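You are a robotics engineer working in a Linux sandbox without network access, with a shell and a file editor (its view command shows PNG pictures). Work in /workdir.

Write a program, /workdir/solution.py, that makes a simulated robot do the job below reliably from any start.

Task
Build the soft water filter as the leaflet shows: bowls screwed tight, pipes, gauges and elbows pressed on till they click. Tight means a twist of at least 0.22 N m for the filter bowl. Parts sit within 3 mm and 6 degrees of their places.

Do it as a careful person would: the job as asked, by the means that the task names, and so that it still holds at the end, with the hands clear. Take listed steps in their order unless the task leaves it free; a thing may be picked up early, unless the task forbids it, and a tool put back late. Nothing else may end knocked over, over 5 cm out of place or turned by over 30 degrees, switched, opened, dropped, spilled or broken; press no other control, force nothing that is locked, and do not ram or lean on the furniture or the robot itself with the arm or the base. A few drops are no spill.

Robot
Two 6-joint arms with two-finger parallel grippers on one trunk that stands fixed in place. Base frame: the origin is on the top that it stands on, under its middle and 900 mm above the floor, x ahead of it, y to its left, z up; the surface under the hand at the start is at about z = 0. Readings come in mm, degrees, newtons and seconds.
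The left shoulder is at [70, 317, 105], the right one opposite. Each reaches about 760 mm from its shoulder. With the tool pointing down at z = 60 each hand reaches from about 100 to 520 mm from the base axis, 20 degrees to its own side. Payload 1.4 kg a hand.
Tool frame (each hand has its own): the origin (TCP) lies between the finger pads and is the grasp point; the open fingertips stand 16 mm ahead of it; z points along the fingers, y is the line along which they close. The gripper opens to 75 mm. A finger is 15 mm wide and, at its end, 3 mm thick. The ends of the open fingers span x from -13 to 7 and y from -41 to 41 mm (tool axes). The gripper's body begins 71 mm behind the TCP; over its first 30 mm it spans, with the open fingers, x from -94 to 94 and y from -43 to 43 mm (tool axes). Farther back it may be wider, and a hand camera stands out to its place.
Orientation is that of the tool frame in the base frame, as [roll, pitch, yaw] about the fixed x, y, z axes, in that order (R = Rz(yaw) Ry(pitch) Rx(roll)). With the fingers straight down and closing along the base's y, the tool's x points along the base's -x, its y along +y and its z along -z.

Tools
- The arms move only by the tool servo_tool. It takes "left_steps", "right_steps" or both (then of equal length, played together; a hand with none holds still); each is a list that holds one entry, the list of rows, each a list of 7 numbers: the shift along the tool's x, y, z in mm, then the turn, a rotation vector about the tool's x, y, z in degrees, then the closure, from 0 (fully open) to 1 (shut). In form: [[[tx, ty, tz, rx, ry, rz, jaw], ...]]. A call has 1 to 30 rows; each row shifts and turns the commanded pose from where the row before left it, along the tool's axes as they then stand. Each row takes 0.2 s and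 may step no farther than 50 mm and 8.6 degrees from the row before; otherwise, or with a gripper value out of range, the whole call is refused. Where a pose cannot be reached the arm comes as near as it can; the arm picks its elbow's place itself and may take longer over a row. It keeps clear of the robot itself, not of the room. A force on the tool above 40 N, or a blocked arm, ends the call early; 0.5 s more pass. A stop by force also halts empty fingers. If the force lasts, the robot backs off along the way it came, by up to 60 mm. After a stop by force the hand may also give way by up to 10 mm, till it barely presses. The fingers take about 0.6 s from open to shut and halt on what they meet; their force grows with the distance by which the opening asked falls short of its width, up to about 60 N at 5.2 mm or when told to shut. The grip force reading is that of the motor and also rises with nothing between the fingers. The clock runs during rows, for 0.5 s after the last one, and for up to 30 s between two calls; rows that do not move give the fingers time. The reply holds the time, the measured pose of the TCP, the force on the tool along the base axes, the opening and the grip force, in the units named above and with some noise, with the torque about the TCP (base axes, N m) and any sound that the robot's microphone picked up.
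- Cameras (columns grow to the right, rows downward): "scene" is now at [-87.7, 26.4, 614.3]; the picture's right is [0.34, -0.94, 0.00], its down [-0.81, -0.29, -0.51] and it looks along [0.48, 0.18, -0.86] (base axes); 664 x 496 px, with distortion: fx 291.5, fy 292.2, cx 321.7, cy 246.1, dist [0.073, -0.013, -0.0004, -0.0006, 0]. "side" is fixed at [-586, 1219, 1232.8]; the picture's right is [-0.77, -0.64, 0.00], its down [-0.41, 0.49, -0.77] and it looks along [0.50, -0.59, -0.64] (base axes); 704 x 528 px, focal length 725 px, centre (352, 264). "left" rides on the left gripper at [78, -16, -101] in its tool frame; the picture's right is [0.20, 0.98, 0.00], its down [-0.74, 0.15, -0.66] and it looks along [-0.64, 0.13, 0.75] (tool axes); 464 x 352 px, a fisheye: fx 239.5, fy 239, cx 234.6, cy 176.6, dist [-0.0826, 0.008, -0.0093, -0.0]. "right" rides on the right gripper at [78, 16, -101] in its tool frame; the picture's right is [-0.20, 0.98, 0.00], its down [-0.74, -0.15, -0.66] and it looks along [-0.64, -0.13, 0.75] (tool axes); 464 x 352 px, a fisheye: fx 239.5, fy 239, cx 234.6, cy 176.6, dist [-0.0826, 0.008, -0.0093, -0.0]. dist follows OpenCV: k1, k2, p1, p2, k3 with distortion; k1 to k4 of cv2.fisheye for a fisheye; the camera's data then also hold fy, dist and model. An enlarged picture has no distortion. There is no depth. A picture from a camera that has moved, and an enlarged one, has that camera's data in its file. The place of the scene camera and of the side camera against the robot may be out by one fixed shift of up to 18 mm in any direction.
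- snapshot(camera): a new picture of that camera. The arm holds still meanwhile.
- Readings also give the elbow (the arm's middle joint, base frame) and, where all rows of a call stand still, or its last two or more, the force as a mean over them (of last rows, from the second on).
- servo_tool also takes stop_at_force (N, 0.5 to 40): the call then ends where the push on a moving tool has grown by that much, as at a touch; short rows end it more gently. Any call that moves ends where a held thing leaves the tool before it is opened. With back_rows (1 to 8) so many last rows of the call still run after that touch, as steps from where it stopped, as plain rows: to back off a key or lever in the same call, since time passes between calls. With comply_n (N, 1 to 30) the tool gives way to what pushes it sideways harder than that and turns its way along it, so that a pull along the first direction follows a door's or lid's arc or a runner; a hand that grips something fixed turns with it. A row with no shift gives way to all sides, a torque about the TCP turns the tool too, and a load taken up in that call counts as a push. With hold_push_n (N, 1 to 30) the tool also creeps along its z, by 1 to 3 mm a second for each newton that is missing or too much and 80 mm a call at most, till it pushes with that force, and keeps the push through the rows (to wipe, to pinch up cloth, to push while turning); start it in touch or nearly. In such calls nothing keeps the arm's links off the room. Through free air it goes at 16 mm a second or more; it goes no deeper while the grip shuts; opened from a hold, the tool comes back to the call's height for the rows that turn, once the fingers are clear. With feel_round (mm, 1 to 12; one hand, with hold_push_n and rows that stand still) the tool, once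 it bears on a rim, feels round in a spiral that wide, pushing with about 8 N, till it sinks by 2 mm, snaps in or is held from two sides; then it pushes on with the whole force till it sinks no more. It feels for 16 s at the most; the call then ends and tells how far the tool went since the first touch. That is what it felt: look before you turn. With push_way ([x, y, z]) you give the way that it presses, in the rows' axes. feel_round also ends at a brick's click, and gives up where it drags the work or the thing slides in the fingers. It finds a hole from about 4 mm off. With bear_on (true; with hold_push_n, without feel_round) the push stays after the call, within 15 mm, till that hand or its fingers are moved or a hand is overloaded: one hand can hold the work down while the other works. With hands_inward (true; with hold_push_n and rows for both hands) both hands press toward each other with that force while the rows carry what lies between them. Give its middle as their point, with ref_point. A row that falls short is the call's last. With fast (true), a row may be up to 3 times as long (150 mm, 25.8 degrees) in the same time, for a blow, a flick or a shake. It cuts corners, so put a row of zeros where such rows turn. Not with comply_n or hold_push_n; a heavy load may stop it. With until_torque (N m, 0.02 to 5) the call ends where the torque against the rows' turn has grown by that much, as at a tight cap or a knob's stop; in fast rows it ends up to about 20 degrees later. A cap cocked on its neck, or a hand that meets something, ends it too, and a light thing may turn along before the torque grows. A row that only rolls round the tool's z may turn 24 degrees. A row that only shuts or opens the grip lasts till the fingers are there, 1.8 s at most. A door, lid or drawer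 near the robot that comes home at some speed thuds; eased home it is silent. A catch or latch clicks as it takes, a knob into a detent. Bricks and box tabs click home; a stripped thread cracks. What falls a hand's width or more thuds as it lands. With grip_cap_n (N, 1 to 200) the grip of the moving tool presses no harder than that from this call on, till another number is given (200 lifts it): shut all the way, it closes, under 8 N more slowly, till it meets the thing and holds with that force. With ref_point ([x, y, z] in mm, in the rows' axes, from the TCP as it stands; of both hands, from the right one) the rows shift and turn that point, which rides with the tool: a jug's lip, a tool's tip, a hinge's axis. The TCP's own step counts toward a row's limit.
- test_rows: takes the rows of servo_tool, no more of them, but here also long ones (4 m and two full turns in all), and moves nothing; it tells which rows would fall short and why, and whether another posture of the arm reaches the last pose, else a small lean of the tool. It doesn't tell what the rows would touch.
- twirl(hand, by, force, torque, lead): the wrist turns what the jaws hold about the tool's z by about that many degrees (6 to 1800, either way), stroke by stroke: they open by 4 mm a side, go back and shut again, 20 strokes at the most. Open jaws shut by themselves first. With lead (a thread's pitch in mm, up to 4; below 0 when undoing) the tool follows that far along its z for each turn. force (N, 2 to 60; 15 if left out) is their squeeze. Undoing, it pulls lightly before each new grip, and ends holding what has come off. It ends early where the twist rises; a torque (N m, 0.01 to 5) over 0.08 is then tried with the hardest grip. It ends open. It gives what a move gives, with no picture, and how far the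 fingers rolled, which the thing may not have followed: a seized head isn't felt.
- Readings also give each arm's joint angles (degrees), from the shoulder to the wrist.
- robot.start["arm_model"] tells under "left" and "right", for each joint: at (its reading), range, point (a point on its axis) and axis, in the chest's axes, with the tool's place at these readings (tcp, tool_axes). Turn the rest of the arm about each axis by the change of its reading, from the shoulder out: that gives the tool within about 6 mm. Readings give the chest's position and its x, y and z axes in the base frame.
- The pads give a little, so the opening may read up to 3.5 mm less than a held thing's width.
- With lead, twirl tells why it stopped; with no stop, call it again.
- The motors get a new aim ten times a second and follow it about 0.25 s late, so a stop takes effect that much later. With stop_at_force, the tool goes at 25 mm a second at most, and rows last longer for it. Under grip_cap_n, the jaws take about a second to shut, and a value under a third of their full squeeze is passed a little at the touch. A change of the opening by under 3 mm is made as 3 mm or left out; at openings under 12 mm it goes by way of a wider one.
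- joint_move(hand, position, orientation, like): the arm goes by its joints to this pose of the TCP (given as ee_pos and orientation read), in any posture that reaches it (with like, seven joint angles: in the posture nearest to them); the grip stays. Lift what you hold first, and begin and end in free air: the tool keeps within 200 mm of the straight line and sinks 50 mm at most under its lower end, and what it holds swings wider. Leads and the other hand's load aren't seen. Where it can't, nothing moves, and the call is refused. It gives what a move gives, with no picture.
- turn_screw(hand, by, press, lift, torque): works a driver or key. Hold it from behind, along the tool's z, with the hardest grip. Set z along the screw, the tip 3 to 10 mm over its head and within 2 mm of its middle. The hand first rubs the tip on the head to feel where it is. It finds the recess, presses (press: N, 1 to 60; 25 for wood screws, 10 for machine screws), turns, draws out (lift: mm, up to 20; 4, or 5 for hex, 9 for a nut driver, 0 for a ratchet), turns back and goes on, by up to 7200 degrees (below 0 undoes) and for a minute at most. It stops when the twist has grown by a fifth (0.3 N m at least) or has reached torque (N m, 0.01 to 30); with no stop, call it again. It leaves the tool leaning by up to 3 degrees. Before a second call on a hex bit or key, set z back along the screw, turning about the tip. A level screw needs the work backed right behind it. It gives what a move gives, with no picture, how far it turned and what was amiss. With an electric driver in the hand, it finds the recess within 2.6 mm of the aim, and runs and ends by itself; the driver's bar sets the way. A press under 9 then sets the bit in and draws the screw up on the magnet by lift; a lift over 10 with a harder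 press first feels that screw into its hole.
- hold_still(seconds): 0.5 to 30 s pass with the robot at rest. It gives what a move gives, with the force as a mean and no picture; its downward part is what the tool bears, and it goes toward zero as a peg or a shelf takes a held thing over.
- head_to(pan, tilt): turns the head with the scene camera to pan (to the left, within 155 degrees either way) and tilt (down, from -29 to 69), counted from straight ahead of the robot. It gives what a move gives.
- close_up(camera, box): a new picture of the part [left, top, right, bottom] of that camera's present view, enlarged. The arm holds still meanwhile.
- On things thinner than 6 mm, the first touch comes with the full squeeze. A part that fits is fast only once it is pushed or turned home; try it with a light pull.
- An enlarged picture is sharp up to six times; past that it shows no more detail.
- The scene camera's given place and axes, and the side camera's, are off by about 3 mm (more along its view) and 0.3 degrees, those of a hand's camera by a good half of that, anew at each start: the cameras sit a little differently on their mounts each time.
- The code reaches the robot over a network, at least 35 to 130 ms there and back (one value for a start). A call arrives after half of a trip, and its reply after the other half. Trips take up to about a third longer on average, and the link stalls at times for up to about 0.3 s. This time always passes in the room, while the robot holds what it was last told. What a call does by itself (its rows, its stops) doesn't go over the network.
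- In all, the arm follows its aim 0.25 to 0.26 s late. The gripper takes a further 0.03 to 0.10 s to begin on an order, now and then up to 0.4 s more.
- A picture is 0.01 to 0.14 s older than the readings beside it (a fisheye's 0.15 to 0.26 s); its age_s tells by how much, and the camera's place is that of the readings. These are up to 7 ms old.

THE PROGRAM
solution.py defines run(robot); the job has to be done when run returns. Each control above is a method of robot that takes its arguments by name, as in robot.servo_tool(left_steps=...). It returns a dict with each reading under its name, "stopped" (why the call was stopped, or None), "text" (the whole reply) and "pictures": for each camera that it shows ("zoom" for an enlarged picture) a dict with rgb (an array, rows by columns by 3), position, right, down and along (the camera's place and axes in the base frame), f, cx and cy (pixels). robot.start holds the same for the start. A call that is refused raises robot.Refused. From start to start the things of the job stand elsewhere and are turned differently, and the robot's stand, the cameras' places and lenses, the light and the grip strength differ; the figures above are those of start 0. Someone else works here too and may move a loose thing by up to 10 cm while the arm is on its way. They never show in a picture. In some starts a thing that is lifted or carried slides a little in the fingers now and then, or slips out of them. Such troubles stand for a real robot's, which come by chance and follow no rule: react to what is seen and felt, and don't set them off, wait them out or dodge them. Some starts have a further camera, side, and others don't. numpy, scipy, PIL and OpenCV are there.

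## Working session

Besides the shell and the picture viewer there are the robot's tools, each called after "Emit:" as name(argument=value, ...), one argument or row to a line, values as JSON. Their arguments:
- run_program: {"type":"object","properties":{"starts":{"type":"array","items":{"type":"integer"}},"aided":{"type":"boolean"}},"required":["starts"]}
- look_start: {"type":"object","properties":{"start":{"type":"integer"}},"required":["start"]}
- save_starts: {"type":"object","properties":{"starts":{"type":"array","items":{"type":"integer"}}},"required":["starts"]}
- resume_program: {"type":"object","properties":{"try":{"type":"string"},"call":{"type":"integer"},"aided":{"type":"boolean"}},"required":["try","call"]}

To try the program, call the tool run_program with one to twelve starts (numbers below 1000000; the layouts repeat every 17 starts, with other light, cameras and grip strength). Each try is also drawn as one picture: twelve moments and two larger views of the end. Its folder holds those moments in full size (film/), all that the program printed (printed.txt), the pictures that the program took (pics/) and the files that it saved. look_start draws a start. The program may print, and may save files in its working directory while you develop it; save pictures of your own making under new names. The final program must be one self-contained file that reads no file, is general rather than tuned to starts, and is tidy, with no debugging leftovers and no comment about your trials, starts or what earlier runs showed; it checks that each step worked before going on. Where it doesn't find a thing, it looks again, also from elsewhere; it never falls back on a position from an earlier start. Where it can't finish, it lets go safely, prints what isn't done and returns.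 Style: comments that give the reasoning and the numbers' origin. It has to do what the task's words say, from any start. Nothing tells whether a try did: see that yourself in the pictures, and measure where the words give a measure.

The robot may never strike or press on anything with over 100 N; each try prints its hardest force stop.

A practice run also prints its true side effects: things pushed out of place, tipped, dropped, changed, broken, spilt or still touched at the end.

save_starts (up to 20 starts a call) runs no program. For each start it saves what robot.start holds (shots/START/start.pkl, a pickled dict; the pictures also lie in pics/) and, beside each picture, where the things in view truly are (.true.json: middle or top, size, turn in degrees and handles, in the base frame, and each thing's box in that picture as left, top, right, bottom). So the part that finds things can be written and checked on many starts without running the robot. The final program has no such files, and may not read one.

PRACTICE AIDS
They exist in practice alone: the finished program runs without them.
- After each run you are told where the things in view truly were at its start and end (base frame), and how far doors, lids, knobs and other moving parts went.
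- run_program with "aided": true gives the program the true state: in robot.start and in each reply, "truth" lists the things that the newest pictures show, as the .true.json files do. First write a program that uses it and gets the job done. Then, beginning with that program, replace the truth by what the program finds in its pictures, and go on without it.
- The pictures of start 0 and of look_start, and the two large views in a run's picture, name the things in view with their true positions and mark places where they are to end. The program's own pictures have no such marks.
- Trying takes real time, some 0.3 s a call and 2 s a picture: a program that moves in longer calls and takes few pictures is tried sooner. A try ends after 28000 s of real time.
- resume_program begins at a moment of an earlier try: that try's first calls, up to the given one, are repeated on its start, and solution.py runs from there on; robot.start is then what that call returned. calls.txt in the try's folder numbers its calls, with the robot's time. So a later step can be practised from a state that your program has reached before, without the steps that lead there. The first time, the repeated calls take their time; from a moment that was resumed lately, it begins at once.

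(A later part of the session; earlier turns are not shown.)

```bash
cd /workdir/dev; cat src/a_head.py src/e_bench.py
```

```text
"""Builds the soft water filter in the order of its leaflet.

Lengths are in mm, angles in degrees, forces in N and torques in N m.
"""
import itertools
import re

import cv2
import numpy as np
from scipy.spatial import ConvexHull

# ---------------------------------------------------------------------------
# Poses (4 x 4 matrices)
# ---------------------------------------------------------------------------

X_AXIS, Y_AXIS, UP = np.eye(3)
RAD = np.pi / 180


def turn(vector):
    """The rotation matrix of a rotation vector."""
    return cv2.Rodrigues(np.asarray(vector, float) * RAD)[0]


def angle_vector(rotation):
    """The rotation vector of a rotation matrix."""
    return cv2.Rodrigues(np.ascontiguousarray(rotation))[0].ravel() / RAD


def pose(place=(0, 0, 0), rotation=None):
    result = np.eye(4)
    result[:3, 3] = place
    if rotation is not None:
        result[:3, :3] = rotation
    return result


def inverse(frame):
    return pose(-frame[:3, :3].T @ frame[:3, 3], frame[:3, :3].T)


def apply(frame, points):
    return np.asarray(points, float) @ frame[:3, :3].T + frame[:3, 3]


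def nudged(frame, step):
    """The frame shifted by step[:3] and turned about its origin by step[3:], in outer axes."""
    return pose(frame[:3, 3] + step[:3], turn(step[3:]) @ frame[:3, :3])


def difference(frame, start):
    """The step that nudges start into frame."""
    return np.r_[frame[:3, 3] - start[:3, 3], angle_vector(frame[:3, :3] @ start[:3, :3].T)]


def raised(frame, height):
    return pose(frame[:3, 3] + height * UP, frame[:3, :3])


def unit(vectors):
    return vectors / (np.linalg.norm(vectors, axis=-1, keepdims=True) + 1e-12)


def heading(vector):
    return np.arctan2(vector[1], vector[0]) / RAD


def tilt(frame):
    """The angle between the frame's z and the vertical."""
    return np.arccos(np.clip(frame[2, 2], -1, 1)) / RAD


def facing(frame):
    """The turn about the vertical that gives y the heading of the frame's y."""
    return turn((heading(frame[:3, 1]) - 90) * UP)


def spun(frame, angle):
    """The frame turned about its own z."""
    return frame @ pose(rotation=turn(angle * UP))


def lever(arm):
    """Carries a step of a rigid body from one point to another that lies `arm` away."""
    result = np.eye(6)
    result[:3, 3:] = np.cross(np.eye(3), arm).T * RAD
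    return result


def spread(shift, height, lean, spin):
    """The covariance of a pose: sideways, upward, tilt and turn about the vertical."""
    return np.diag(np.square([shift, shift, height, lean, lean, spin], dtype=float))


# ---------------------------------------------------------------------------
# The bench: what is where
# ---------------------------------------------------------------------------

class Seat:
    """A part's place on the block; `entry` is the height at which its mouth meets its guide."""

    def __init__(self, name, kind, place, entry, spin=0):
        self.name, self.kind, self.entry = name, kind, entry
        self.local = pose(place, turn(spin * UP))
        # Push fits take 6 to 30 N; rings, cartridges and bowls only have to be set down.
        self.force = 0 if kind in ("ring", "bowl") or kind.endswith("cartridge") else 32
        self.part = self.plan = None
        self.fast = False  # whether the part has clicked home or is screwed tight
        self.done, self.twists, self.tries, self.cost = False, [], 0, 0.0
        # The part may be turned by any multiple of this. A gauge is round, but is to read from the front.
        self.period = 360 if kind == "gauge" else SHAPES[kind].period

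    def letting_go(self, grip, held):
        """The tool's pose in the seat's frame when the fingers open."""
        return grip.over @ inverse(held)


class Spot(Seat):
    """A free place on the board, where a part can be put aside.

    lean: how it is to rest there. It is let go `short` degrees from that, and drops the rest.
    """

    def __init__(self, kind, local, cost, lean=0, short=0, period=0):
        super().__init__("free spot", kind, (0, 0, 0), 0)
        self.local, self.cost, self.force, self.period = local, cost, 0, period
        self.rest, self.askew = SHAPES[kind].rest(lean), SHAPES[kind].rest(lean + short)

    def letting_go(self, grip, held):
        tool = self.askew @ inverse(held)
        fingers = finger_frames(tool, grip.width + 10)
        lowest = min(apply(frame, FINGER_SOLIDS[0].points)[:, 2].min() for frame in fingers)
        return raised(tool, max(0, 1.5 - lowest))  # fingers that pass a ring must not meet the board


THREAD = 7.7  # a bowl that is set on its neck stands this far over its seat


def leaflet():
    """The seats in the leaflet's order. Tall parts go on from the far end, past no neighbours."""
    stages = list(zip(("sediment", "carbon", "resin"), BLOCK.NECKS))
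    nipples, stud = BLOCK.NIPPLES, BLOCK.NIPPLE_HEIGHT
    bowl_entry = SHAPES["resin cartridge"].height
    return ([Seat(f"{name} sealing ring", "ring", neck, 7) for name, neck in stages]
            + [Seat(f"{name} cartridge", f"{name} cartridge", neck, BLOCK.SPIGOT_HEIGHT)
               for name, neck in stages[::-1]]
            + [Seat(f"{name} bowl", "bowl", neck + 5 * UP, bowl_entry - 5) for name, neck in stages[::-1]]
            + [Seat("first link pipe", "link pipe", (nipples[2] + nipples[3]) / 2, stud),
               Seat("second link pipe", "link pipe", (nipples[4] + nipples[5]) / 2, stud),
               Seat("inlet gauge", "gauge", nipples[1], stud),
               Seat("outlet gauge", "gauge", nipples[6], stud),
               Seat("inlet elbow", "inlet elbow", nipples[0], stud),
               Seat("outlet elbow", "outlet elbow", nipples[7], stud, spin=180)])


class Part:
    """A part as it was last seen. resting: it stands level, at a known height.

    One that has fallen or been moved may lean on anything.
    """

    def __init__(self, kind, frame, resting=True):
        self.kind, self.shape, self.frame, self.resting = kind, SHAPES[kind], frame, resting

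    @property
    def top(self):
        return apply(self.frame, self.shape.corners)[:, 2].max()

    @property
    def bottom(self):
        return apply(self.frame, self.shape.skin)[:, 2].min()

    @property
    def middle(self):
        return apply(self.frame, self.shape.middle)

    @property
    def lean(self):
        """The nearest of the turns about y at which it can rest."""
        return max((0, *self.shape.leans), key=lambda lean: turn(lean * Y_AXIS)[2] @ self.frame[2, :3])

    @property
    def fallen(self):
        return abs(self.lean) > 45

    def turned(self, step):
        """Its poses when it is turned in steps about the vertical, as far as they look different."""
        centre = pose(apply(self.frame, self.shape.fallen_look[1].mean(0)) if self.lean else self.frame[:3, 3])
        period = 360 if self.lean % 180 else self.shape.period
        return [spun(centre, spin) @ inverse(centre) @ self.frame for spin in range(0, period or 1, step)]

    def leeway(self, shift, spin):
        """The covariance of its pose, when its middle is known to within a shift."""
        if self.resting:
            return spread(shift, 0.8, 0.5, spin)
        carried = lever(self.frame[:3, 3] - self.middle)
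        return carried @ spread(shift, shift, 2 * shift, spin) @ carried.T

    def move_to(self, seen):
        """Takes over a measured pose. A tilt of under 4 degrees from a way to rest is taken for noise."""
        self.frame = seen
        level = facing(seen) @ turn(self.lean * Y_AXIS)
        if self.resting or np.linalg.norm(angle_vector(level.T @ seen[:3, :3])) < 4:
            self.frame = pose(self.middle - level @ self.shape.middle, level)


class Bench:
    """The block, the parts found so far and the two arms. Its frame is the scene camera's, made level."""

    def __init__(self, robot):
        self.robot, self.seats, self.parts, self.racks = robot, leaflet(), [], []
        self.arms = [Arm(robot, side) for side in ("left", "right")]
        self.block = self.scene = self.area = self.kit = self.last_lost = None
        self.pegs = []  # where the push-fit parts stood at first
        self.block_astray = self.block_checked = False
        self.scene_error, self.scene_balance = np.eye(4), np.ones(3)

    @property
    def board(self):
        return self.block[2, 3] - BLOCK.THICKNESS

    @property
    def begun(self):
        """Whether stock has been taken; until then, no part can have fallen."""
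        return self.area is not None

    def place_of(self, seat):
        return self.block @ seat.local

    def loose(self, kind=None):
        """The parts that are neither held nor on their seats."""
        busy = [seat.part for seat in self.seats] + [arm.part for arm in self.arms]
        return [part for part in self.parts if part not in busy and kind in (None, part.kind)]

    def missing(self, kind):
        return sum(seat.kind == kind for seat in self.seats) - sum(part.kind == kind for part in self.parts)

    def forget(self, part):
        self.parts.remove(part)
        self.last_lost = part
        for seat in self.seats:
            if seat.part is part:
                seat.part, seat.fast, seat.done = None, False, False

    def mark_area(self):
        """Notes the kit's outline, under which the board is sure to lie, and that with the arms' feet."""
        self.pegs = [part.middle for seat in self.seats if seat.force for part in self.loose(seat.kind)]
        points = [apply(self.block, BLOCK.slab.points)]
        points += [apply(part.frame, part.shape.corners) for part in self.parts]
        feet = [arm.base + 150 * circle(8) for arm in self.arms]
        self.kit, self.area = (ConvexHull(np.vstack(group)[:, :2]).equations for group in (points, points + feet))

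    def spots(self, part, seat):
        """Where a part could stand meanwhile: roomy places that are handy for the seat's nearer arm."""
        base = min((arm.base for arm in self.arms), key=lambda base: np.linalg.norm(base - self.place_of(seat)[:3, 3]))
        things = np.vstack([apply(self.block, BLOCK.skin), *self.pegs, *(apply(rack, RACK) for rack in self.racks),
                            *(apply(other.frame, other.shape.skin) for other in self.parts if other is not part)])
        spots = []
        for x, y in itertools.product(range(-120, 150, 30), range(-450, 451, 30)):
            local = pose((x, y, -BLOCK.THICKNESS))
            place = (self.block @ local)[:3, 3]
            if not self.over_block(place) and outside(self.kit, place) < -30:
                room = np.linalg.norm((things - place)[:, :2], axis=1).min()
                if room > (65 if part.fallen else 45):  # a bowl, with 15 mm to spare
                    cost = ((np.linalg.norm(place - base) - 320) / 80) ** 2 + (max(0, 80 - room) / 25) ** 2
                    spots.append(Spot(part.kind, local, cost))
        return sorted(spots, key=lambda spot: spot.cost)

    def bodies(self, without=None):
        """All that may hide a thing, as (pose, solids) pairs."""
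        result = [] if without is BLOCK else [(self.block, BLOCK.solids)]
        for arm in self.arms:
            result += finger_solids(arm.tool, arm.width + 1)
            if arm.part:
                arm.part.frame = arm.tool @ arm.held
        return result + [(part.frame, part.shape.solids) for part in self.parts
                         if part is not without and part.shape.opaque]

    # ----- the scene camera

    def scene_view(self, points=None, border=0.0):
        picture = take_picture(self.robot, "scene", self.scene, points, border)
        view = View(picture, self.scene_error @ camera_pose(picture), self.scene_balance)
        if points is None:
            self.scene = view
        return view

    def find_block(self):
        """Seeks the block all over the scene picture. Gives its pose, or None."""
        view = self.scene_view()
        # Its top lies about 40 mm over the surface that the robot stands on.
        rests = [pose(40 * UP, turn(angle * UP)) for angle in range(-90, 90, 6)]
        spots = Ground(view, (50, -650), (750, 800), cell=5).spots("white", BLOCK.core, rests, 300)[:6]
        guesses = [spun(spot, flip) for spot in spots for flip in (0, 180)] + [self.block] * self.begun
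        fits = [Fit(view, BLOCK, guess, spread(10, 8, 0.3, 3), self.riders(guess)) for guess in guesses]
        best = max(fits, key=lambda fit: fit.support * fit.seen, default=None)
        if best is None or best.support < 0.65:
            return None
        near = self.scene_view(apply(best.frame, BLOCK.slab.points), 15)
        fit = Fit(near, BLOCK, best.frame, spread(3, 4, 0.3, 1), self.riders(best.frame))
        self.scene_balance = white_balance(near, fit.frame, fit.bodies)
        return fit.frame if fit.support > 0.6 else None

    def riders(self, block):
        """What sits on the block and hides it, if the block has this pose."""
        return [(block @ inverse(self.block) @ seat.part.frame, seat.part.shape.solids)
                for seat in self.seats if seat.part and seat.part.shape.opaque]

    def anchor(self, seen):
        """Fixes the bench's frame: the block is level, whatever tilt the scene camera gave it.

        If the block is later found elsewhere, what sits on it goes along.
        """
        block = pose(seen[:3, 3], turn(heading(seen[:3, 0]) * UP))
        if self.block is None:
            self.block, self.scene_error = block, block @ inverse(seen)
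        elif np.abs(difference(block, self.block)[[0, 1, 5]] * (1, 1, 3)).max() > 3:
            block[2, 3] = self.block[2, 3]
            for seat in self.seats:
                if seat.part:
                    seat.part.frame = block @ inverse(self.block) @ seat.part.frame
            for arm in self.arms:
                arm.covariance[Arm.BASE, Arm.BASE] += spread(3, 0, 0, 0.3)
            self.block = block

    # ----- the hand cameras

    def sight_block(self, arm, vital=True):
        """Corrects the arm by a picture of the block. Gives the view in which it showed, or None.

        vital: the hand is about to work on the block, so it must not be missing from a clear view.
        """
        if not View(arm.lens, arm.tool @ arm.mount).shows(apply(self.block, BLOCK.NIPPLES + BLOCK.NECKS)).any():
            return None
        view = arm.view()
        doubt = arm.doubt(self.block[:3, 3]) + spread(0.5, 0.5, 0.1, 0.2)
        for widening in (1, 2, 4, 8):
            fit = Fit(view, BLOCK, self.block, widening * doubt, self.bodies(BLOCK))
            trace("  block", arm.side, lever(arm.tool[:3, 3] - self.block[:3, 3]) @ difference(fit.frame, self.block), fit)
            if fit.support > 0.75 and fit.count > 20 * widening:
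                # A calibrated arm errs by up to 3 mm and 0.4 degrees; for more, the head has to look.
                off = lever((arm.tool - self.block)[:3, 3]) @ difference(fit.frame, self.block)
                if vital and not self.block_checked and max(np.linalg.norm(off[:2]) / 4.5, abs(off[5]) / 0.8) > 1:
                    break
                self.block_checked &= not vital
                arm.learn(fit, self.block)
                return View(view.picture, arm.tool @ arm.mount, arm.balance)
            if fit.seen < 0.15:
                return None
        if vital:
            self.block_astray = True
            raise Trouble("the block is not where it was")
        return None

    def close_view(self, arm, part, border=8.0):
        return arm.view(apply(part.frame, part.shape.corners), border)

    def confirm(self, arm, part):
        """Whether a close-up shows the part where it was."""
        doubt = part.leeway(3, 8) + arm.doubt(part.frame[:3, 3])
        fit = Fit(self.close_view(arm, part, 16), part.shape, part.frame, doubt, self.bodies(part))
        trace("  confirm", part.kind, difference(fit.frame, part.frame), fit)
        return fit.quality > 0.4 or fit.support > 0.85 and fit.seen > 0.5

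    def stranger_near(self, arm, part):
        """Whether something that is not known to be there covers the board within 90 mm of a part."""
        view, steps = arm.view(), np.arange(-90, 91, 3)
        offsets = np.array(list(itertools.product(steps, steps, [0])))
        points = offsets + (*part.middle[:2], self.board)
        known = self.bodies() + [(ring.frame, ring.shape.solids) for ring in self.parts if not ring.shape.opaque]
        bare = (np.linalg.norm(offsets, axis=1) < 90) & view.shows(points) & (outside(self.kit, points) < 25)
        bare &= ~hidden(view.frame[:3, 3], points, known, 6)
        # In light or shade, log(R/B) of the brown board and of the wood round it lies between 0.3 and 0.7.
        red, _, blue = np.log(sample(view.image, view.project(points)[None])[0] + 8).T
        foreign = (bare & (np.abs(red - blue - 0.55) > 0.43)).reshape(len(steps), -1)
        trace("  foreign", foreign.sum(), cv2.erode(foreign.astype(np.uint8), np.ones((4, 4))).sum())
        return cv2.erode(foreign.astype(np.uint8), np.ones((4, 4))).any()  # pegs and racks are under 12 mm wide

    # ----- finding parts

    def rests(self, kind, lean, on_block):
        """The poses in which a part may rest at a lean, with its middle over the origin."""
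        shape = SHAPES[kind]
        spins = range(0, 360 if lean % 180 else shape.period or 1, 20)
        heights = (BLOCK.THICKNESS,) if on_block else (0, RACK_HEIGHT) if kind == "ring" else (0,)
        return [spun(pose((self.board + height) * UP, self.block[:3, :3]), spin) @ shape.rest(lean)
                for height in heights for spin in spins]

    def candidates(self, view):
        """The missing parts that the view may show, as (rating, part)."""
        ground = Ground(view, self.block[:2, 3] - (240, 620), self.block[:2, 3] + (260, 620))
        found = []
        for kind in filter(self.missing, SHAPES):
            shape = SHAPES[kind]
            ways = itertools.product((0, *shape.leans), (False, True)) if self.begun else [(0, False)]
            for lean, on_block in ways:
                colour, core = shape.fallen_look if lean else shape.look
                spots = ground.spots(colour, core, self.rests(kind, lean, on_block), 3 * shape.radius)
                parts = [Part(kind, spot, resting=not self.begun) for spot in spots]
                parts = [part for part in parts if not self.taken(part)
                         and (self.over_block(part.middle) if on_block else self.grounded(part, view))]
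                found += [self.rated(part, view) for part in parts[:self.missing(kind) + 2]]
        return found

    def rated(self, part, view):
        """How well the view bears out a supposed part, and the part as it fits best."""
        bodies, rated = self.bodies(), []
        for frame in part.turned(30):  # its colour tells little about which way it points
            guess = Part(part.kind, frame, part.resting)
            leeway = guess.leeway(3, 10) + spread(0, 3 if part.kind == "ring" else 0.6, 0.5, 0)
            fit = Fit(view, part.shape, frame, leeway, bodies)
            trace("  try", part.kind, part.lean, fit.frame[:3, 3], fit, level=2)
            guess.move_to(fit.frame)
            # A lying part has more ways to fit by chance, so it has to make the better case.
            rating = fit.quality * min(1, fit.seen / 0.8) ** 0.5 * (0.88 if part.lean else 1)
            rated.append((0 if self.sunk(guess) else rating, guess))
        return max(rated, key=lambda item: item[0])

    def sunk(self, part):
        """Whether a supposed part would reach into the board, or beyond the kit into the top, 9 mm lower."""
        return self.begun and part.bottom < self.board - (6 if outside(self.kit, part.middle) < 0 else 15)

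    def admit(self, found):
        """Adds the supposed parts that are well borne out, the clearest first."""
        for rating, part in sorted(found, key=lambda item: -item[0]):
            if rating > 0.5 and self.missing(part.kind) and not self.taken(part):
                self.parts.append(part)
                trace("  found", part.kind, part.middle, part.lean, heading(part.frame[:3, 1]) - 90, tilt(part.frame), round(rating, 2))
                if not part.resting and not part.fallen:
                    self.lodge(part)

    def lodge(self, part):
        """An upright stray may have dropped onto the very seat that it was bound for."""
        for seat in self.seats:
            near = np.linalg.norm((part.frame - self.place_of(seat))[:2, 3]) < 15
            if near and seat.plan and not seat.part and seat.kind == part.kind:
                seat.part = part

    def level_out(self, part):
        """A stray that is level and at the height of the board or the block rests there."""
        height = part.frame[2, 3] - (self.block[2, 3] if self.over_block(part.middle) else self.board)
        if tilt(part.frame) < 1 and abs(height) < 4:
            part.frame, part.resting = raised(part.frame, -height), True

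    def over_block(self, point):
        return BLOCK.slab.distance(apply(inverse(self.block), point) * (1, 1, 0) - UP) < 0

    def grounded(self, part, view):
        """Whether the board shows round a supposed part, as it doesn't round a picture on the leaflet."""
        points = (part.shape.radius + 6) * circle(24) + (*part.middle[:2], self.board)
        points = points[view.shows(points)]
        return len(points) > 6 and likeness(sample(view.image, view.project(points)[None]), "board").mean() > 0.3

    def taken(self, part):
        """Whether a supposed part is a known one, or would overlap one or the block."""
        if any(np.linalg.norm(other.middle - part.middle) < 15 for other in self.parts if other.kind == part.kind):
            return True
        core = apply(part.frame, part.shape.look[1])
        for frame, solids in [(self.block, [BLOCK.slab])] + [(p.frame, p.shape.solids) for p in self.parts]:
            local = apply(inverse(frame), np.vstack([core, core.mean(0)]))
            if min(solid.distance(local).min() for solid in solids) < -1:
                return True
        return False

    def scan_scene(self):
        """Looks over the bench in three overlapping close-ups."""
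        views = [self.scene_view(self.block[:3, 3] + box((-150, 170), (y - 200, y + 200), (-30, 30)).points)
                 for y in (330, 0, -330)]
        self.admit([item for view in views for item in self.candidates(view)])

    def scan_below(self, arm):
        """Looks below a hand. Its wide view is too coarse to be sure, so each hint gets a close-up."""
        view = arm.view()
        # Along a line of sight flatter than 40 degrees, a small error of the arm shifts a thing far.
        hints = [part for rating, part in self.candidates(view)
                 if rating > 0.3 and unit(view.frame[:3, 3] - part.middle)[2] > 0.64]
        self.admit([self.rated(part, self.close_view(arm, part, 14)) for part in hints])

    def find_rack(self, ring):
        """Tells from a close-up whether a ring lies on a rack, and which way the pale bars run."""
        view = self.scene_view(apply(ring.frame, ring.shape.corners), 12)
        seen = Fit(view, ring.shape, ring.frame, spread(3, 3, 0.5, 0.01), self.bodies(ring)).frame[:3, 3]
        tops = seen + np.einsum("r,aj->arj", (-31.5, -20.5, 20.5, 31.5), circle(120)[:60])
        pale = np.log(sample(view.image, view.project(tops)).min(-1) + 8)
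        # A bar is 8 mm wide: 15 to 21 degrees to either side of it the dark board shows.
        stands_out = sum(np.roll(pale.mean(1), k) - np.roll(pale.mean(1), 6 * np.sign(k) + k) for k in (-1, 1)) / 2
        height = RACK_HEIGHT if stands_out.max() > 0.15 else 0
        ray = seen - view.frame[:3, 3]
        ring.frame = pose(seen + ray * (self.board + height - seen[2]) / ray[2])
        trace("  rack", seen, ring.frame[:3, 3], 3 * stands_out.argmax(), stands_out.max(), np.sort(stands_out)[-12])
        if height:
            self.racks.append(spun(raised(ring.frame, -height), 3 * stands_out.argmax()))


def outside(outline, points):
    """How far each point lies beyond a convex outline that is given as half-planes."""
    return (points[..., :2] @ outline[:, :2].T + outline[:, 2]).max(-1)


def white_balance(view, block, bodies):
    """The gains that make the block's top a neutral grey in the view's picture."""
    points = apply(block, BLOCK.core)
    points = points[view.shows(points) & ~hidden(view.frame[:3, 3], points, bodies)]
    if len(points) < 6:
        return view.balance
    white = np.median(sample(view.image, view.project(points)[None])[0], axis=0) / view.balance
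    return white.mean() / white
```

```bash
cd /workdir/dev; sed -n 1,350p src/g_steps.py
```

```text
# ---------------------------------------------------------------------------
# The work
# ---------------------------------------------------------------------------

class Builder:
    HOVER = 14.0  # the fingertips stay this far over things until they are seen close up
    ATTEMPTS = 10  # for each seat
    AWKWARD = 8.0  # a plan that costs more is worth a second grip on the way

    def __init__(self, robot):
        self.robot, self.bench = robot, Bench(robot)
        self.stock_taken = False  # since the last pick

    # ----- getting about

    def travel(self, arm, goal):
        """Takes the hand to a pose (or as near as it gets), with the other hand out of the way."""
        for other in self.bench.arms:
            if other is not arm:
                self.park(other)
        arm.parked = False
        self.go(arm, arm.nearest(goal, None, 0.3, 1.5))

    def go(self, arm, joints):
        arm.follow(Space(self.bench, arm).route(joints), speed=30, pause=3, free=True)

    def park(self, arm):
        """Folds the arm high over its own foot, turned a little outward."""
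        if not arm.parked:
            yaw = 35 * np.sign(arm.base[1])
            joints = arm.nearest(hand_pose(arm.base + turn(yaw * UP) @ (220, 0, 200), yaw, 12), None, 0.3, 3)
            if self.bench.block is None:
                arm.move(raised(arm.tool, max(0, 200 - arm.tool[2, 3])))
                arm.follow([joints])
            else:
                self.go(arm, joints)
            arm.parked = True

    def park_both(self):
        for arm in self.bench.arms:
            self.park(arm)

    def look_from(self, arm, point, height, swing=0, pitch=15):
        """Puts the hand over a point, swung from the heading in which the arm points."""
        self.travel(arm, hand_pose((*point[:2], self.bench.board + height), heading(point - arm.base) + swing, pitch))

    def over(self, tool, part, gap=HOVER):
        """The tool's pose raised till the fingertips, 16 mm ahead, are a gap over the part."""
        top = part.top
        if any(seat.part is part for seat in self.bench.seats):  # a ring lies lower than the spigot
            top = max(top, self.bench.block[2, 3] + BLOCK.SPIGOT_HEIGHT)
        return raised(tool, top + gap + 16 - tool[2, 3])

    # ----- taking stock

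    def locate_block(self):
        bench = self.bench
        self.park_both()
        pan, down = self.robot.start["head pan, tilt"]
        for head in (None, (pan + 25, down), (pan - 25, down), (pan - 55, down), (pan, down - 15)):
            if head:
                self.robot.head_to(pan=head[0], tilt=head[1])
            seen = bench.find_block()
            if seen is not None:
                return bench.anchor(seen)
        raise Trouble("the filter block is not to be seen")

    def calibrate(self, arm):
        """Learns the camera's place from the fingertips, and the arm's errors from the block."""
        bench, good = self.bench, 0
        nearer = unit((arm.base - bench.block[:3, 3]) * (1, 1, 0))
        far = np.linalg.norm((arm.base - bench.block[:3, 3])[:2])
        point = bench.block[:3, 3] + nearer * max(20, far - 400)
        for height, swing, pitch in ((170, 0, 20), (140, 35, 12), (130, -35, 12), (130, 0, 35), (150, 0, 25)):
            self.look_from(arm, point, height, swing, pitch)
            if not good:
                arm.find_mount()
            view = bench.sight_block(arm, vital=False)
            if view:
                good, arm.balance = good + 1, white_balance(view, bench.block, bench.bodies(BLOCK))
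            if good == 4:
                break
        if good < 2:
            raise Trouble(f"the {arm.side} hand's camera does not find the block")

    def search(self):
        """Looks for missing parts with the hands from all over the bench, and at last with the head."""
        bench = self.bench
        points = [bench.block[:3, 3] + (x, y, 0) for y in (330, -330, 120, -120) for x in (-70, 70)]
        if bench.last_lost:
            points.sort(key=lambda point: np.linalg.norm(point - bench.last_lost.middle))
        for swing, point in itertools.product((0, 40, -40), points):
            if not any(map(bench.missing, SHAPES)):
                return
            arm = min(bench.arms, key=lambda arm: np.linalg.norm(arm.base - point))
            self.look_from(arm, point, 170, swing, 10)
            bench.scan_below(arm)
        self.park_both()
        bench.scan_scene()

    def take_stock(self, point):
        """Looks whether the loose parts round a point are still in their places; any other is sought anew."""
        bench = self.bench
        for part in bench.loose():
            if np.linalg.norm((part.middle - point)[:2]) < 200:
                arm = min(bench.arms, key=lambda arm: np.linalg.norm(arm.base - part.middle))
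                self.look_from(arm, part.middle, 170, 0, 10)
                if not bench.confirm(arm, part):
                    bench.forget(part)
        self.stock_taken = True

    def prepare(self):
        bench = self.bench
        self.locate_block()
        bench.scan_scene()
        for ring in bench.loose("ring"):
            bench.find_rack(ring)
        for arm in bench.arms[::-1]:
            self.calibrate(arm)
        self.search()
        bench.mark_area()

    # ----- picking

    def plan(self, parts, seats, choices):
        """The cheapest way to take one of the parts to one of the seats with one of the grips, or None."""
        bench, plans = self.bench, []
        for arm in bench.arms:
            spaces = {part: Space(bench, arm, part) for part in parts}
            for grip, (part, space) in itertools.product(choices, spaces.items()):
                picks = space.picks(part, grip)
                for seat in seats if picks else ():
                    places = space.places(seat, grip, grip.held)
                    plans += [Plan(arm, part, grip, pick, seat, place) for pick in picks for place in places]
        return min(plans, key=lambda plan: plan.cost, default=None)

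    def inspect(self, arm, part, shift):
        """Measures a loose part from close by. One that rests on the board also corrects the arm."""
        bench, shape, expected = self.bench, part.shape, part.frame
        spin = 8 if shape.period or part.fallen else 0.01
        leeway = part.leeway(shift, spin)
        view, bodies = bench.close_view(arm, part, 8 + 2 * shift), bench.bodies(part)
        doubt = arm.doubt(expected[:3, 3])
        fit = Fit(view, shape, expected, leeway + doubt, bodies)
        if fit.support < 0.9:  # the rough search may have leapt to other edges
            near = [Fit(view, shape, start, leeway + doubt, bodies, rough=False) for start in (expected, fit.frame)]
            fit = max(fit, *near, key=lambda fit: fit.support)
        if fit.support < 0.9:  # it may be turned or shifted further than was thought
            wide = leeway + spread(6, 0, 0, spin)
            other = best_fit(view, shape, part.turned(30), wide + doubt, bodies)
            trace("  other?", difference(other.frame, expected), other, fit.support)
            if other.support > fit.support + 0.08:
                fit, leeway, expected = other, wide, other.guess
        trace("  inspect", part.kind, difference(fit.frame, part.frame), fit.frame[:3, 3], fit)
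        if fit.quality < 0.4 and (fit.support < 0.85 or fit.seen < 0.5):
            bench.forget(part)
            raise Trouble(f"the {part.kind} is not where it was")
        seen, before = inverse(arm.tool) @ fit.frame, part.frame
        arm.learn(fit, expected, leeway)
        if part.kind == "gauge" and not part.fallen:
            seen = spun(seen, dial_turn(view, fit.frame))
        part.move_to(arm.tool @ seen)
        if np.abs(difference(part.frame, before) / (12, 12, 12, 5, 5, 20)).max() > 1:
            raise Trouble(f"the {part.kind} lies otherwise than planned for")

    def pick(self, plan):
        bench, arm, part, grip = self.bench, plan.arm, plan.part, plan.grip
        trace("SEAT", plan.seat.name, arm.side, part.frame[:3, 3], "pitch", grip.pitch, "yaw", heading(plan.pick.tool[:3, 1]) - 90, heading(plan.place.tool[:3, 1]) - 90, "cost", grip.cost, plan.pick.cost, plan.place.cost)
        plan.seat.plan, part.frame = plan, plan.pick.tool @ grip.held
        hover = self.over(plan.pick.tool, part)
        headroom = Space(bench, arm, part).headroom(hand_solids(hover, arm.FULL_OPENING))
        self.travel(arm, raised(hover, max(0, self.HOVER - headroom)))
        arm.set_fingers(grip.width + 16)
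        bench.sight_block(arm, vital=False)
        self.inspect(arm, part, 4)
        if not self.stock_taken and bench.stranger_near(arm, part):
            raise Trouble(f"something has come to stand beside the {part.kind}")
        arm.descend(self.over(part.frame @ grip.frame, part, 2), 2)
        self.inspect(arm, part, 1.5)
        arm.descend(raised(part.frame @ grip.frame, grip.sink), 1)
        if grip.sink:
            arm.move(raised(part.frame @ grip.frame, -grip.sink), 5)
        if not self.grasp(arm, grip):
            bench.forget(part)
            raise Trouble(f"the fingers have missed the {part.kind}")
        arm.part, arm.grip, arm.held, arm.source = part, grip, inverse(arm.tool) @ part.frame, part.frame
        self.stock_taken = False
        self.see_held(arm)
        arm.move(raised(arm.tool, 20))

    def grasp(self, arm, grip):
        """Shuts the fingers, and tells whether they hold something of the right width."""
        arm.set_fingers(0, grip.force)
        trace("  gripped", arm.width, arm.reading[arm.side + "_grasp_force"])
        return grip.fits(arm.width)

    def grasp_seated(self, arm, grip):
        if not self.grasp(arm, grip):
            raise Trouble("the fingers have missed")
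        arm.grip, arm.held = grip, grip.held

    def see_held(self, arm):
        """Measures how the part sits in the fingers.

        A small swivel hardly shows, so the part is taken to sit as it did, unless the
        picture clearly tells that it has slid.
        """
        part = arm.part
        part.frame = arm.tool @ arm.held
        view, bodies = self.bench.close_view(arm, part, 16), self.bench.bodies(part)
        guess, slack = part.frame, arm.slack(1.2, 4 if part.kind == "ring" else 0.6)
        fit = Fit(view, part.shape, guess, slack, bodies, rough=False)
        if fit.seen < 0.25:  # a neighbour hides it
            return
        if fit.support < 0.9:
            fit = max(fit, Fit(view, part.shape, guess, slack, bodies), key=lambda fit: fit.support)
        if fit.support < 0.9:
            guesses = [raised(guess, -drop) for drop in (0, 8, 16, 24)]
            slid = best_fit(view, part.shape, guesses, arm.slack(4, 8), bodies)
            trace("  slid?", part.kind, difference(slid.frame, guess), slid, fit.support)
            fit = slid if slid.support > fit.support + 0.08 else fit
        trace("  held", part.kind, difference(fit.frame, guess), (inverse(arm.tool) @ fit.frame)[:3, 3], fit)
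        if fit.support < 0.5:
            raise Trouble(f"the {part.kind} does not show in the fingers")
        arm.held = inverse(arm.tool) @ fit.frame

    def release(self, arm, play=13):
        if arm.part:
            arm.part.frame = arm.tool @ arm.held
        arm.part = arm.held = None
        arm.set_fingers(arm.width + play)

    # ----- setting on

    def seated_tool(self, seat):
        """The pose of the hand, turned about as planned, at which what it holds is on the seat."""
        plan = seat.plan
        tools = [spun(self.bench.place_of(seat), spin) @ seat.letting_go(plan.grip, plan.arm.held)
                 for spin in range(0, 360, seat.period or 1)]
        return max(tools, key=lambda tool: np.trace(tool[:3, :3].T @ plan.place.tool[:3, :3]))

    def carry(self, seat):
        """Takes the held part to where it hangs well over its seat."""
        arm = seat.plan.arm
        self.travel(arm, raised(self.seated_tool(seat), seat.entry + 22))
        if not arm.grip.fits(arm.width):
            raise Trouble(f"the {seat.kind} has slipped out")

    def aim(self, seat, height):
        """Brings the held part to a height over its seat, looking till it is there."""
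        arm = seat.plan.arm
        for looks in range(4):
            self.see_held(arm)
            self.bench.sight_block(arm)
            goal = self.seated_tool(seat)
            offset = (arm.tool @ arm.held - raised(goal, height) @ arm.held)[:3, 3]
            trace("  offset", offset)
            if np.linalg.norm(offset[:2]) < 0.7 + 0.25 * looks and abs(offset[2]) < 3:
                break
            arm.settle(raised(goal, height))
        return goal

    def lower(self, seat, entry, end):
        """Lowers the held part past the entry of a guide. Where it bears on the rim, tries beside."""
        arm = seat.plan.arm
        # The chamfers catch from about 1 mm off, which is also how well the arm steers.
        for beside in np.vstack([np.zeros((3, 3)), 1.3 * circle(4), 2.3 * circle(6)]):
            goal = self.aim(seat, entry + 3)
            aside = nudged(goal, np.r_[beside, 0, 0, 0])
            if beside.any():
                arm.settle(raised(aside, entry + 2))
            # Aiming 7 mm too low presses with 5 N, under which the hand sinks by 2 mm.
            arm.move(raised(aside, entry - 7), 5)
            height = (arm.tool - goal)[2, 3]
            trace("  entered", entry, height, arm.reading[arm.side + "_force"])
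            if height < entry - 2.5:
                arm.move(raised(goal, end), 8)
                height = (arm.tool - goal)[2, 3]
                trace("  lowered", end, (arm.tool @ arm.held - goal @ arm.held)[:3, 3], arm.reading[arm.side + "_force"])
                if height < end + 4:
                    return goal
            arm.settle(raised(goal, entry + 3), 2)
        raise Trouble(f"the {seat.kind} does not go on")

    def hook(self, seat):
        """Lowers the ring's far side just beyond the neck and draws it back against the neck.

        The side that is held is then clear of the rim, and falls when the fingers open.
        """
        arm = seat.plan.arm
        goal = self.aim(seat, seat.entry + 3)
        beyond = np.r_[unit((goal @ arm.held - goal)[:3, 3] * (1, 1, 0)), 0, 0, 0]
        arm.settle(nudged(goal, 1.5 * beyond), 1, 3)
        trace("  hooked", (arm.tool @ arm.held - goal @ arm.held)[:3, 3], beyond[:2])
        arm.move(nudged(goal, -2.5 * beyond), 3)
        arm.move(arm.tool, 3)  # or the strained arm would spring back as the fingers open
        trace("  drawn", (arm.tool @ arm.held - goal @ arm.held)[:3, 3])

    def set_on(self, seat):
        """Carries the held part to its seat, sets it on and makes it fast as far as one grip does."""
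        arm = seat.plan.arm
        self.carry(seat)
        if seat.kind == "ring":
            self.hook(seat)
        elif seat.kind == "bowl":
            self.lower(seat, seat.entry, THREAD + 3)
            goal = self.aim(seat, THREAD + 3)
        else:
            goal = self.lower(seat, seat.entry, 0)
        seat.part, arm.part = arm.part, None
        seat.part.frame = self.bench.place_of(seat)
        if seat.kind == "bowl":
            seat.part.frame = raised(seat.part.frame, THREAD)
            arm.move(raised(goal, THREAD - 1), 5, 2)
        elif seat.force:
            self.press(seat, goal)
        self.release(arm, 22 if seat.kind == "ring" else 13)  # a near finger would lift the ring again
        arm.move(self.over(arm.tool, seat.part))

    def set_down(self, spot):
        """Carries the held part to a free spot and stands it there."""
        arm, part = spot.plan.arm, spot.plan.arm.part
        self.carry(spot)
        self.see_held(arm)
        self.bench.sight_block(arm, vital=False)
        goal = self.seated_tool(spot)
        arm.settle(raised(goal, 5), 2)
        arm.move(raised(goal, -2), 4)
        self.release(arm)
        place = *part.frame[:2, 3], self.bench.board + spot.rest[2, 3]
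        part.frame = pose(place, facing(part.frame) @ spot.rest[:3, :3])
        part.resting = not part.fallen
        arm.move(self.over(arm.tool, part))

    def replan(self, arm, seats):
        """A plan that takes the held part, as it now sits in the fingers, to the first seat that can be reached."""
        space = Space(self.bench, arm)
        for seat in seats:
            places = space.places(seat, arm.grip, arm.held)
            if places:
                place = min(places, key=lambda place: place.cost)
                seat.plan = Plan(arm, arm.part, arm.grip, place, seat, place)
                return seat.plan
        return None

    def put_aside(self, arm, seat):
        plan = self.replan(arm, self.bench.spots(arm.part, seat))
        if plan:
            self.set_down(plan.seat)
        else:
```

```bash
cd /workdir/dev; sed -n 351,700p src/g_steps.py
```

```text
            self.put_back(arm)

    def put_back(self, arm):
        """Returns the held part to where it was taken from, which needs no camera."""
        part, goal = arm.part, arm.source @ inverse(arm.held)
        self.travel(arm, raised(goal, 25))
        arm.move(goal, 5)
        self.release(arm)
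        arm.move(self.over(arm.tool, part))

    def shift(self, part, spots, choices):
        """Moves a part to one of the first of the spots that a grip allows. Tells whether it did."""
        spots = iter(spots)
        while batch := list(itertools.islice(spots, 6)):
            plan = self.plan([part], batch, choices)
            if plan:
                self.pick(plan)
                self.set_down(plan.seat)
                return True
        return False

    def make_room(self, part, seat):
        """Moves the nearest neighbour that can be moved away from a part that no hand gets at."""
        apart = {other: np.linalg.norm((other.middle - part.middle)[:2]) for other in self.bench.loose()}
        for other in sorted(apart, key=apart.get):
            if other is not part and not other.fallen and apart[other] < 120:
                self.bench.level_out(other)
                spots = [spot for spot in self.bench.spots(other, seat)
                         if np.linalg.norm(self.bench.place_of(spot)[:3, 3] - part.middle) > 130]
                if self.shift(other, spots, grips(other.kind)):
                    return

    def lying_spots(self, part, seat):
        """Yields spots, each with a heading, where a lying part could be gripped to stand it up."""
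        spaces = [Space(self.bench, arm, part) for arm in self.bench.arms]
        for spot, spin in itertools.product(self.bench.spots(part, seat), range(0, 360, 30)):
            local = spun(spot.local, spin)
            laid = Part(part.kind, self.bench.block @ local @ part.shape.rest(part.lean))
            # The hand leans over the part's top end.
            costs = [pick.cost for grip in turning_grips(laid, [42]) if grip.frame[2, 2] < 0
                     for space in spaces for pick in space.picks(laid, grip)]
            if costs and min(costs) < 5:
                yield Spot(part.kind, local, spot.cost + min(costs), part.lean, period=360)

    def set_up(self, part, seat):
        """Stands a fallen part up again, a quarter turn at a time.

        Near the board the hand leans only some 40 degrees either way, so the part is let go
        12 degrees short; it would topple from about 25. One that lies awkwardly is first laid anew.
        """
        for _ in range(4):
            if not part.fallen:
                return
            end = 90 * (part.lean == 180), 12 * np.sign(part.lean)
            spots = [Spot(part.kind, spot.local, spot.cost, *end) for spot in self.bench.spots(part, seat)]
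            if not (self.shift(part, spots, turning_grips(part, (-38, -32, -26, 36, 42, 48)))
                    or self.shift(part, self.lying_spots(part, seat), lying_grips(part))):
                break
        self.make_room(part, seat)
        raise Trouble(f"the {part.kind} has fallen over and cannot be stood up")

    def fetch(self, seat):
        """Ends with a part for the seat in a hand, and with a plan for taking it there."""
        bench = self.bench
        for arm in bench.arms:
            if arm.part:
                if seat.tries % 3 and tilt(arm.source) < 45 and self.replan(arm, [seat]):
                    return
                self.put_aside(arm, seat)
        parts = bench.loose(seat.kind)
        # A part that went astray may lie on the seat itself, so no other one goes there meanwhile.
        if not parts or seat.plan and bench.missing(seat.kind):
            raise Trouble(f"the {seat.kind} is not to be seen")
        for part in parts:
            if not part.resting:
                bench.level_out(part)
        # One that leans on something or is on the block would be in the way.
        parts = [part for part in parts if not part.resting or bench.over_block(part.middle)] or parts
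        for part in parts:
            self.set_up(part, seat)
        plan = self.plan(parts, [seat], grips(seat.kind))
        if not plan or plan.cost > self.AWKWARD:
            part = plan.part if plan else min(parts, key=lambda part: np.linalg.norm(part.middle - bench.block[:3, 3]))
            if self.shift(part, bench.spots(part, seat), grips(seat.kind)):
                plan = self.plan([part], [seat], grips(seat.kind))
        if not plan:
            self.make_room(part, seat)
            raise Trouble(f"no hand can take the {seat.kind} to its seat")
        self.pick(plan)

    # ----- making fast

    def press(self, seat, goal):
        """Pushes harder step by step till the part clicks."""
        arm = seat.plan.arm
        clicks = arm.clicks
        for force in range(8, seat.force + 1, 4):
            try:
                arm.move(goal, 5, force)
            finally:  # it may click in a move that is cut short
                seat.fast = arm.clicks > clicks
            trace("  pressed", force, (arm.tool @ arm.held - goal @ arm.held)[:3, 3], arm.reading[arm.side + "_force"], arm.width)
            if seat.fast:
                break
        arm.move(goal, 5)

    def press_again(self, seat):
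        """Takes the best grip there is on a part that has righted itself on its nipples, and presses."""
        bench, part = self.bench, seat.part
        spaces = {arm: Space(bench, arm, part) for arm in bench.arms}
        seat.plan = plan = min([Plan(arm, part, grip, place, seat, place)
                                for arm, grip in itertools.product(bench.arms, grips(seat.kind))
                                for place in spaces[arm].places(seat, grip, grip.held)],
                               key=lambda plan: plan.cost, default=seat.plan)
        arm, tool = plan.arm, plan.place.tool
        self.travel(arm, self.over(tool, part))
        arm.set_fingers(plan.grip.width + 12)
        bench.sight_block(arm)
        arm.settle(raised(tool, 2), 1)
        self.grasp_seated(arm, plan.grip)
        self.press(seat, tool)
        self.release(arm)
        arm.move(self.over(arm.tool, part))
        return arm

    def circling(self, seat, tool):
        """The poses, 5 degrees apart, through which the hand can go clockwise round the seat."""
        arm, axis, tools = seat.plan.arm, self.bench.place_of(seat), []
        space = Space(self.bench, arm, seat.part)
        for angle in range(5, 161, 5):
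            turned = spun(axis, -angle) @ inverse(axis) @ tool
            if not space.option(turned, (SCREW_GRIP.width + 13, SCREW_GRIP.width), 5):
                break
            tools.append(turned)
        return tools

    def stroke(self, seat, start):
        """Turns the gripped bowl on, pressing lightly, till the wrist's way ends or it is tight.

        Once the bowl meets the ring, the twist grows by 0.012 N m a degree. The reading includes
        the wrist's friction, so 0.33 N m are asked beyond what it reads while the bowl runs free.
        """
        arm, tools = seat.plan.arm, self.circling(seat, start)
        while tools and not seat.fast:
            free = np.median([0.08] + seat.twists)
            count = 1 if arm.twist > free + 0.08 else 3
            path = [arm.joints]
            for tool in tools[:count]:
                path.append(arm.nearest(tool, path[-1]))
            arm.follow(path[1:], 25, arm.stretch(path[-1], 3, arm.held[:3, 3]), pause=1)
            tools = tools[count:]
            if seat.part.frame[2, 3] > self.bench.place_of(seat)[2, 3] + 2.5:
                seat.twists.append(arm.twist)
            seat.fast = arm.twist > free + 0.33
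            trace("  twist", len(tools), arm.twist, free, (arm.tool - start)[2, 3], arm.width, level=1 if arm.twist > free + 0.08 else 2)
        arm.move(arm.tool, 5)

    def screw(self, seat):
        """Takes a new grip on the bowl, as far anticlockwise as pays, and turns it on."""
        arm, axis = seat.plan.arm, self.bench.place_of(seat)
        upright = pose((*axis[:2, 3], seat.part.frame[2, 3]), turn(heading(axis[:3, 3] - arm.base) * UP))
        starts = [spun(upright, angle) @ SCREW_GRIP.frame for angle in (80, 60, 40, 20)]
        start = max(starts, key=lambda tool: len(self.circling(seat, tool)))
        arm.set_fingers(SCREW_GRIP.width + 14)
        if arm.tool[2, 3] < start[2, 3] + 10:  # still round the bowl
            path = [arm.joints]
            for tool in self.circling(seat, raised(start, 2))[::-1]:
                if difference(tool, arm.tool)[5] > 0:
                    path.append(arm.nearest(tool, path[-1]))
            arm.follow(path, 35, pause=0)
        else:
            self.travel(arm, self.over(start, seat.part))
        arm.settle(start, 1)
        self.grasp_seated(arm, SCREW_GRIP)
        self.stroke(seat, start)
        self.release(arm)

    def flatten(self, seat):
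        """A ring that hangs askew has its high side on the neck's rim, and a gap at its low side.

        The shut fingers push the low side in, which frees the high side, and then press that down.
        """
        bench, ring = self.bench, seat.part
        place = bench.place_of(seat)[:3, 3]
        frame = pose(place, turn((heading(ring.frame[:3, 2]) - 90) * UP))  # y points to the low side
        start = 39 + np.linalg.norm((ring.frame[:3, 3] - place)[:2])
        # (y, height) of the fingertips, which together are 6 mm thick; the ring's radius is 29.
        stations = [(start, 36), (start, 2.5), (28.5, 2.5), (35, 2.5), (35, 36),
                    (-27, 36), (-27, 22), (-27, 6), (-29, 36)]
        ways = []
        for arm, yaw, pitch in itertools.product(bench.arms, (0, 180), (0, 8, 15, 22, 30)):
            space = Space(bench, arm, ring)
            tools = [frame @ Grip(height, 2, yaw, pitch, 0, y).frame for y, height in stations]
            options = [space.option(tools[number], (0, 0), 20) for number in (1, 6)]
            if all(options):
                ways.append((sum(option.cost for option in options), arm, tools))
        if not ways:
            raise Trouble("the ring cannot be pressed down")
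        _, arm, tools = min(ways, key=lambda way: way[0])
        self.travel(arm, tools[0])
        arm.set_fingers(0, 15)
        bench.sight_block(arm)
        for number, tool in enumerate(tools):
            if number in (2, 7):  # in touch with the ring
                arm.move(tool, 4)
            else:
                arm.settle(tool, 1 if number in (1, 6) else 3)
            trace("  station", number, (arm.tool - tool)[:3, 3], arm.reading[arm.side + "_force"])
        return arm

    def review(self, seat, arm):
        """Measures the part on its seat. Gives its height over it; one that is off it is loose again."""
        bench, part = self.bench, seat.part
        place, ring = bench.place_of(seat), seat.kind == "ring"
        # A ring may hang with one side on the rim, 16 degrees askew.
        guesses = [nudged(place, np.r_[0, 0, 7.7, 16 * axis]) for axis in circle(6)] if ring else [raised(place, 4)]
        needed = 0.8 if ring else 0.5
        for rise in (0, 30):
            if rise:
                arm.move(raised(arm.tool, rise))
            bench.sight_block(arm)
            view, bodies = bench.close_view(arm, part, 14), bench.bodies(part)
            fit = Fit(view, part.shape, place if ring else part.frame, spread(1, 1.5, 1.5, 3), bodies)
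            if fit.support < needed + 0.15:
                askew = best_fit(view, part.shape, guesses, spread(4, 4, 6, 5), bodies)
                trace("  askew?", (askew.frame - place)[:3, 3], tilt(askew.frame), askew, fit.support)
                fit = askew if askew.support > fit.support + 0.05 else fit
            offset = (fit.frame - place)[:3, 3]
            trace("  review", offset, tilt(fit.frame), heading(fit.frame[:3, 0]) - heading(place[:3, 0]), fit)
            if fit.support > needed:
                break
        else:
            if seat.fast:
                return 0
            bench.forget(part)
            raise Trouble(f"the {part.kind} does not show on its seat")
        part.frame = fit.frame
        if np.linalg.norm(offset[:2]) > (15 if ring else 3.5) and not seat.fast:
            seat.part, part.resting = None, False
            raise Trouble(f"the {part.kind} is beside its seat")
        return offset[2]

    def complete(self, seat):
        """Takes up the work on a seat from whatever state it is in."""
        if not any(arm.part for arm in self.bench.arms):
            self.search()
        if seat.part:
            self.travel(seat.plan.arm, self.over(seat.plan.place.tool, seat.part))
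        else:
            self.fetch(seat)
            self.set_on(seat)
        arm = seat.plan.arm
        for rounds_left in range(16 if seat.kind == "bowl" else 3, -1, -1):
            height = self.review(seat, arm)
            seated = height < 2.2 and tilt(seat.part.frame) < 4.5
            if seat.kind == "bowl":
                seat.done = seat.fast = seat.fast and seated
            else:
                seat.done = seat.fast if seat.force else seated
            if seat.done:
                return arm.move(self.over(arm.tool, seat.part))
            if not rounds_left:
                break
            if seat.kind == "bowl":
                self.screw(seat)
            elif seat.kind == "ring":
                arm = self.flatten(seat)
            elif seat.force:
                arm = self.press_again(seat)
            else:
                break
        seat.part.resting, seat.part = False, None
        raise Trouble(f"the {seat.name} does not sit as it should")

    # ----- the whole job

    def draw_back(self, arm):
        """After trouble the hand rises. Shut fingers open first, unless they still carry their part."""
        if arm.part and not self.grasp(arm, arm.grip):
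            self.bench.forget(arm.part)
            arm.part = None
        if not arm.parked:
            if not arm.part and not arm.opening:
                self.release(arm)
            if arm.tool[2, 3] < 180:  # higher up it is clear of all parts
                arm.move(raised(arm.tool, 30))

    def recover(self):
        bench = self.bench
        for arm in bench.arms:
            self.draw_back(arm)
        working = [arm.tool[:3, 3] for arm in bench.arms if not arm.parked and not arm.part]
        if bench.block_astray:
            bench.block_astray, bench.block_checked = False, True
            self.locate_block()
        for point in working:
            self.take_stock(point)

    def work_on(self, seat):
        for seat.tries in range(self.ATTEMPTS):
            try:
                if seat.tries:
                    self.recover()
                return self.complete(seat)
            except Trouble as trouble:
                print(f"{seat.name}: {trouble}")

    def build(self):
        """Works through the leaflet. A step that fails ends the work, since the later ones build on it."""
        self.prepare()
        for seat in self.bench.seats:
            checkpoint(self, seat.name)
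            self.work_on(seat)
            if not seat.done:
                break

    def withdraw(self):
        """Leaves the hands empty and clear, however the work has ended."""
        for _, arm in itertools.product(range(3), self.bench.arms):
            try:
                self.draw_back(arm)
                if arm.part:
                    self.put_back(arm)
                self.park(arm)
            except Trouble as trouble:
                print(trouble)


def run(robot):
    builder = Builder(robot)
    try:
        builder.build()
    except Exception as error:  # whatever ends the work, the hands must still let go safely
        print(error)
    builder.withdraw()
    undone = [seat.name for seat in builder.bench.seats if not seat.done]
    print("Not done: " + ", ".join(undone) if undone else "The filter is built.")
```

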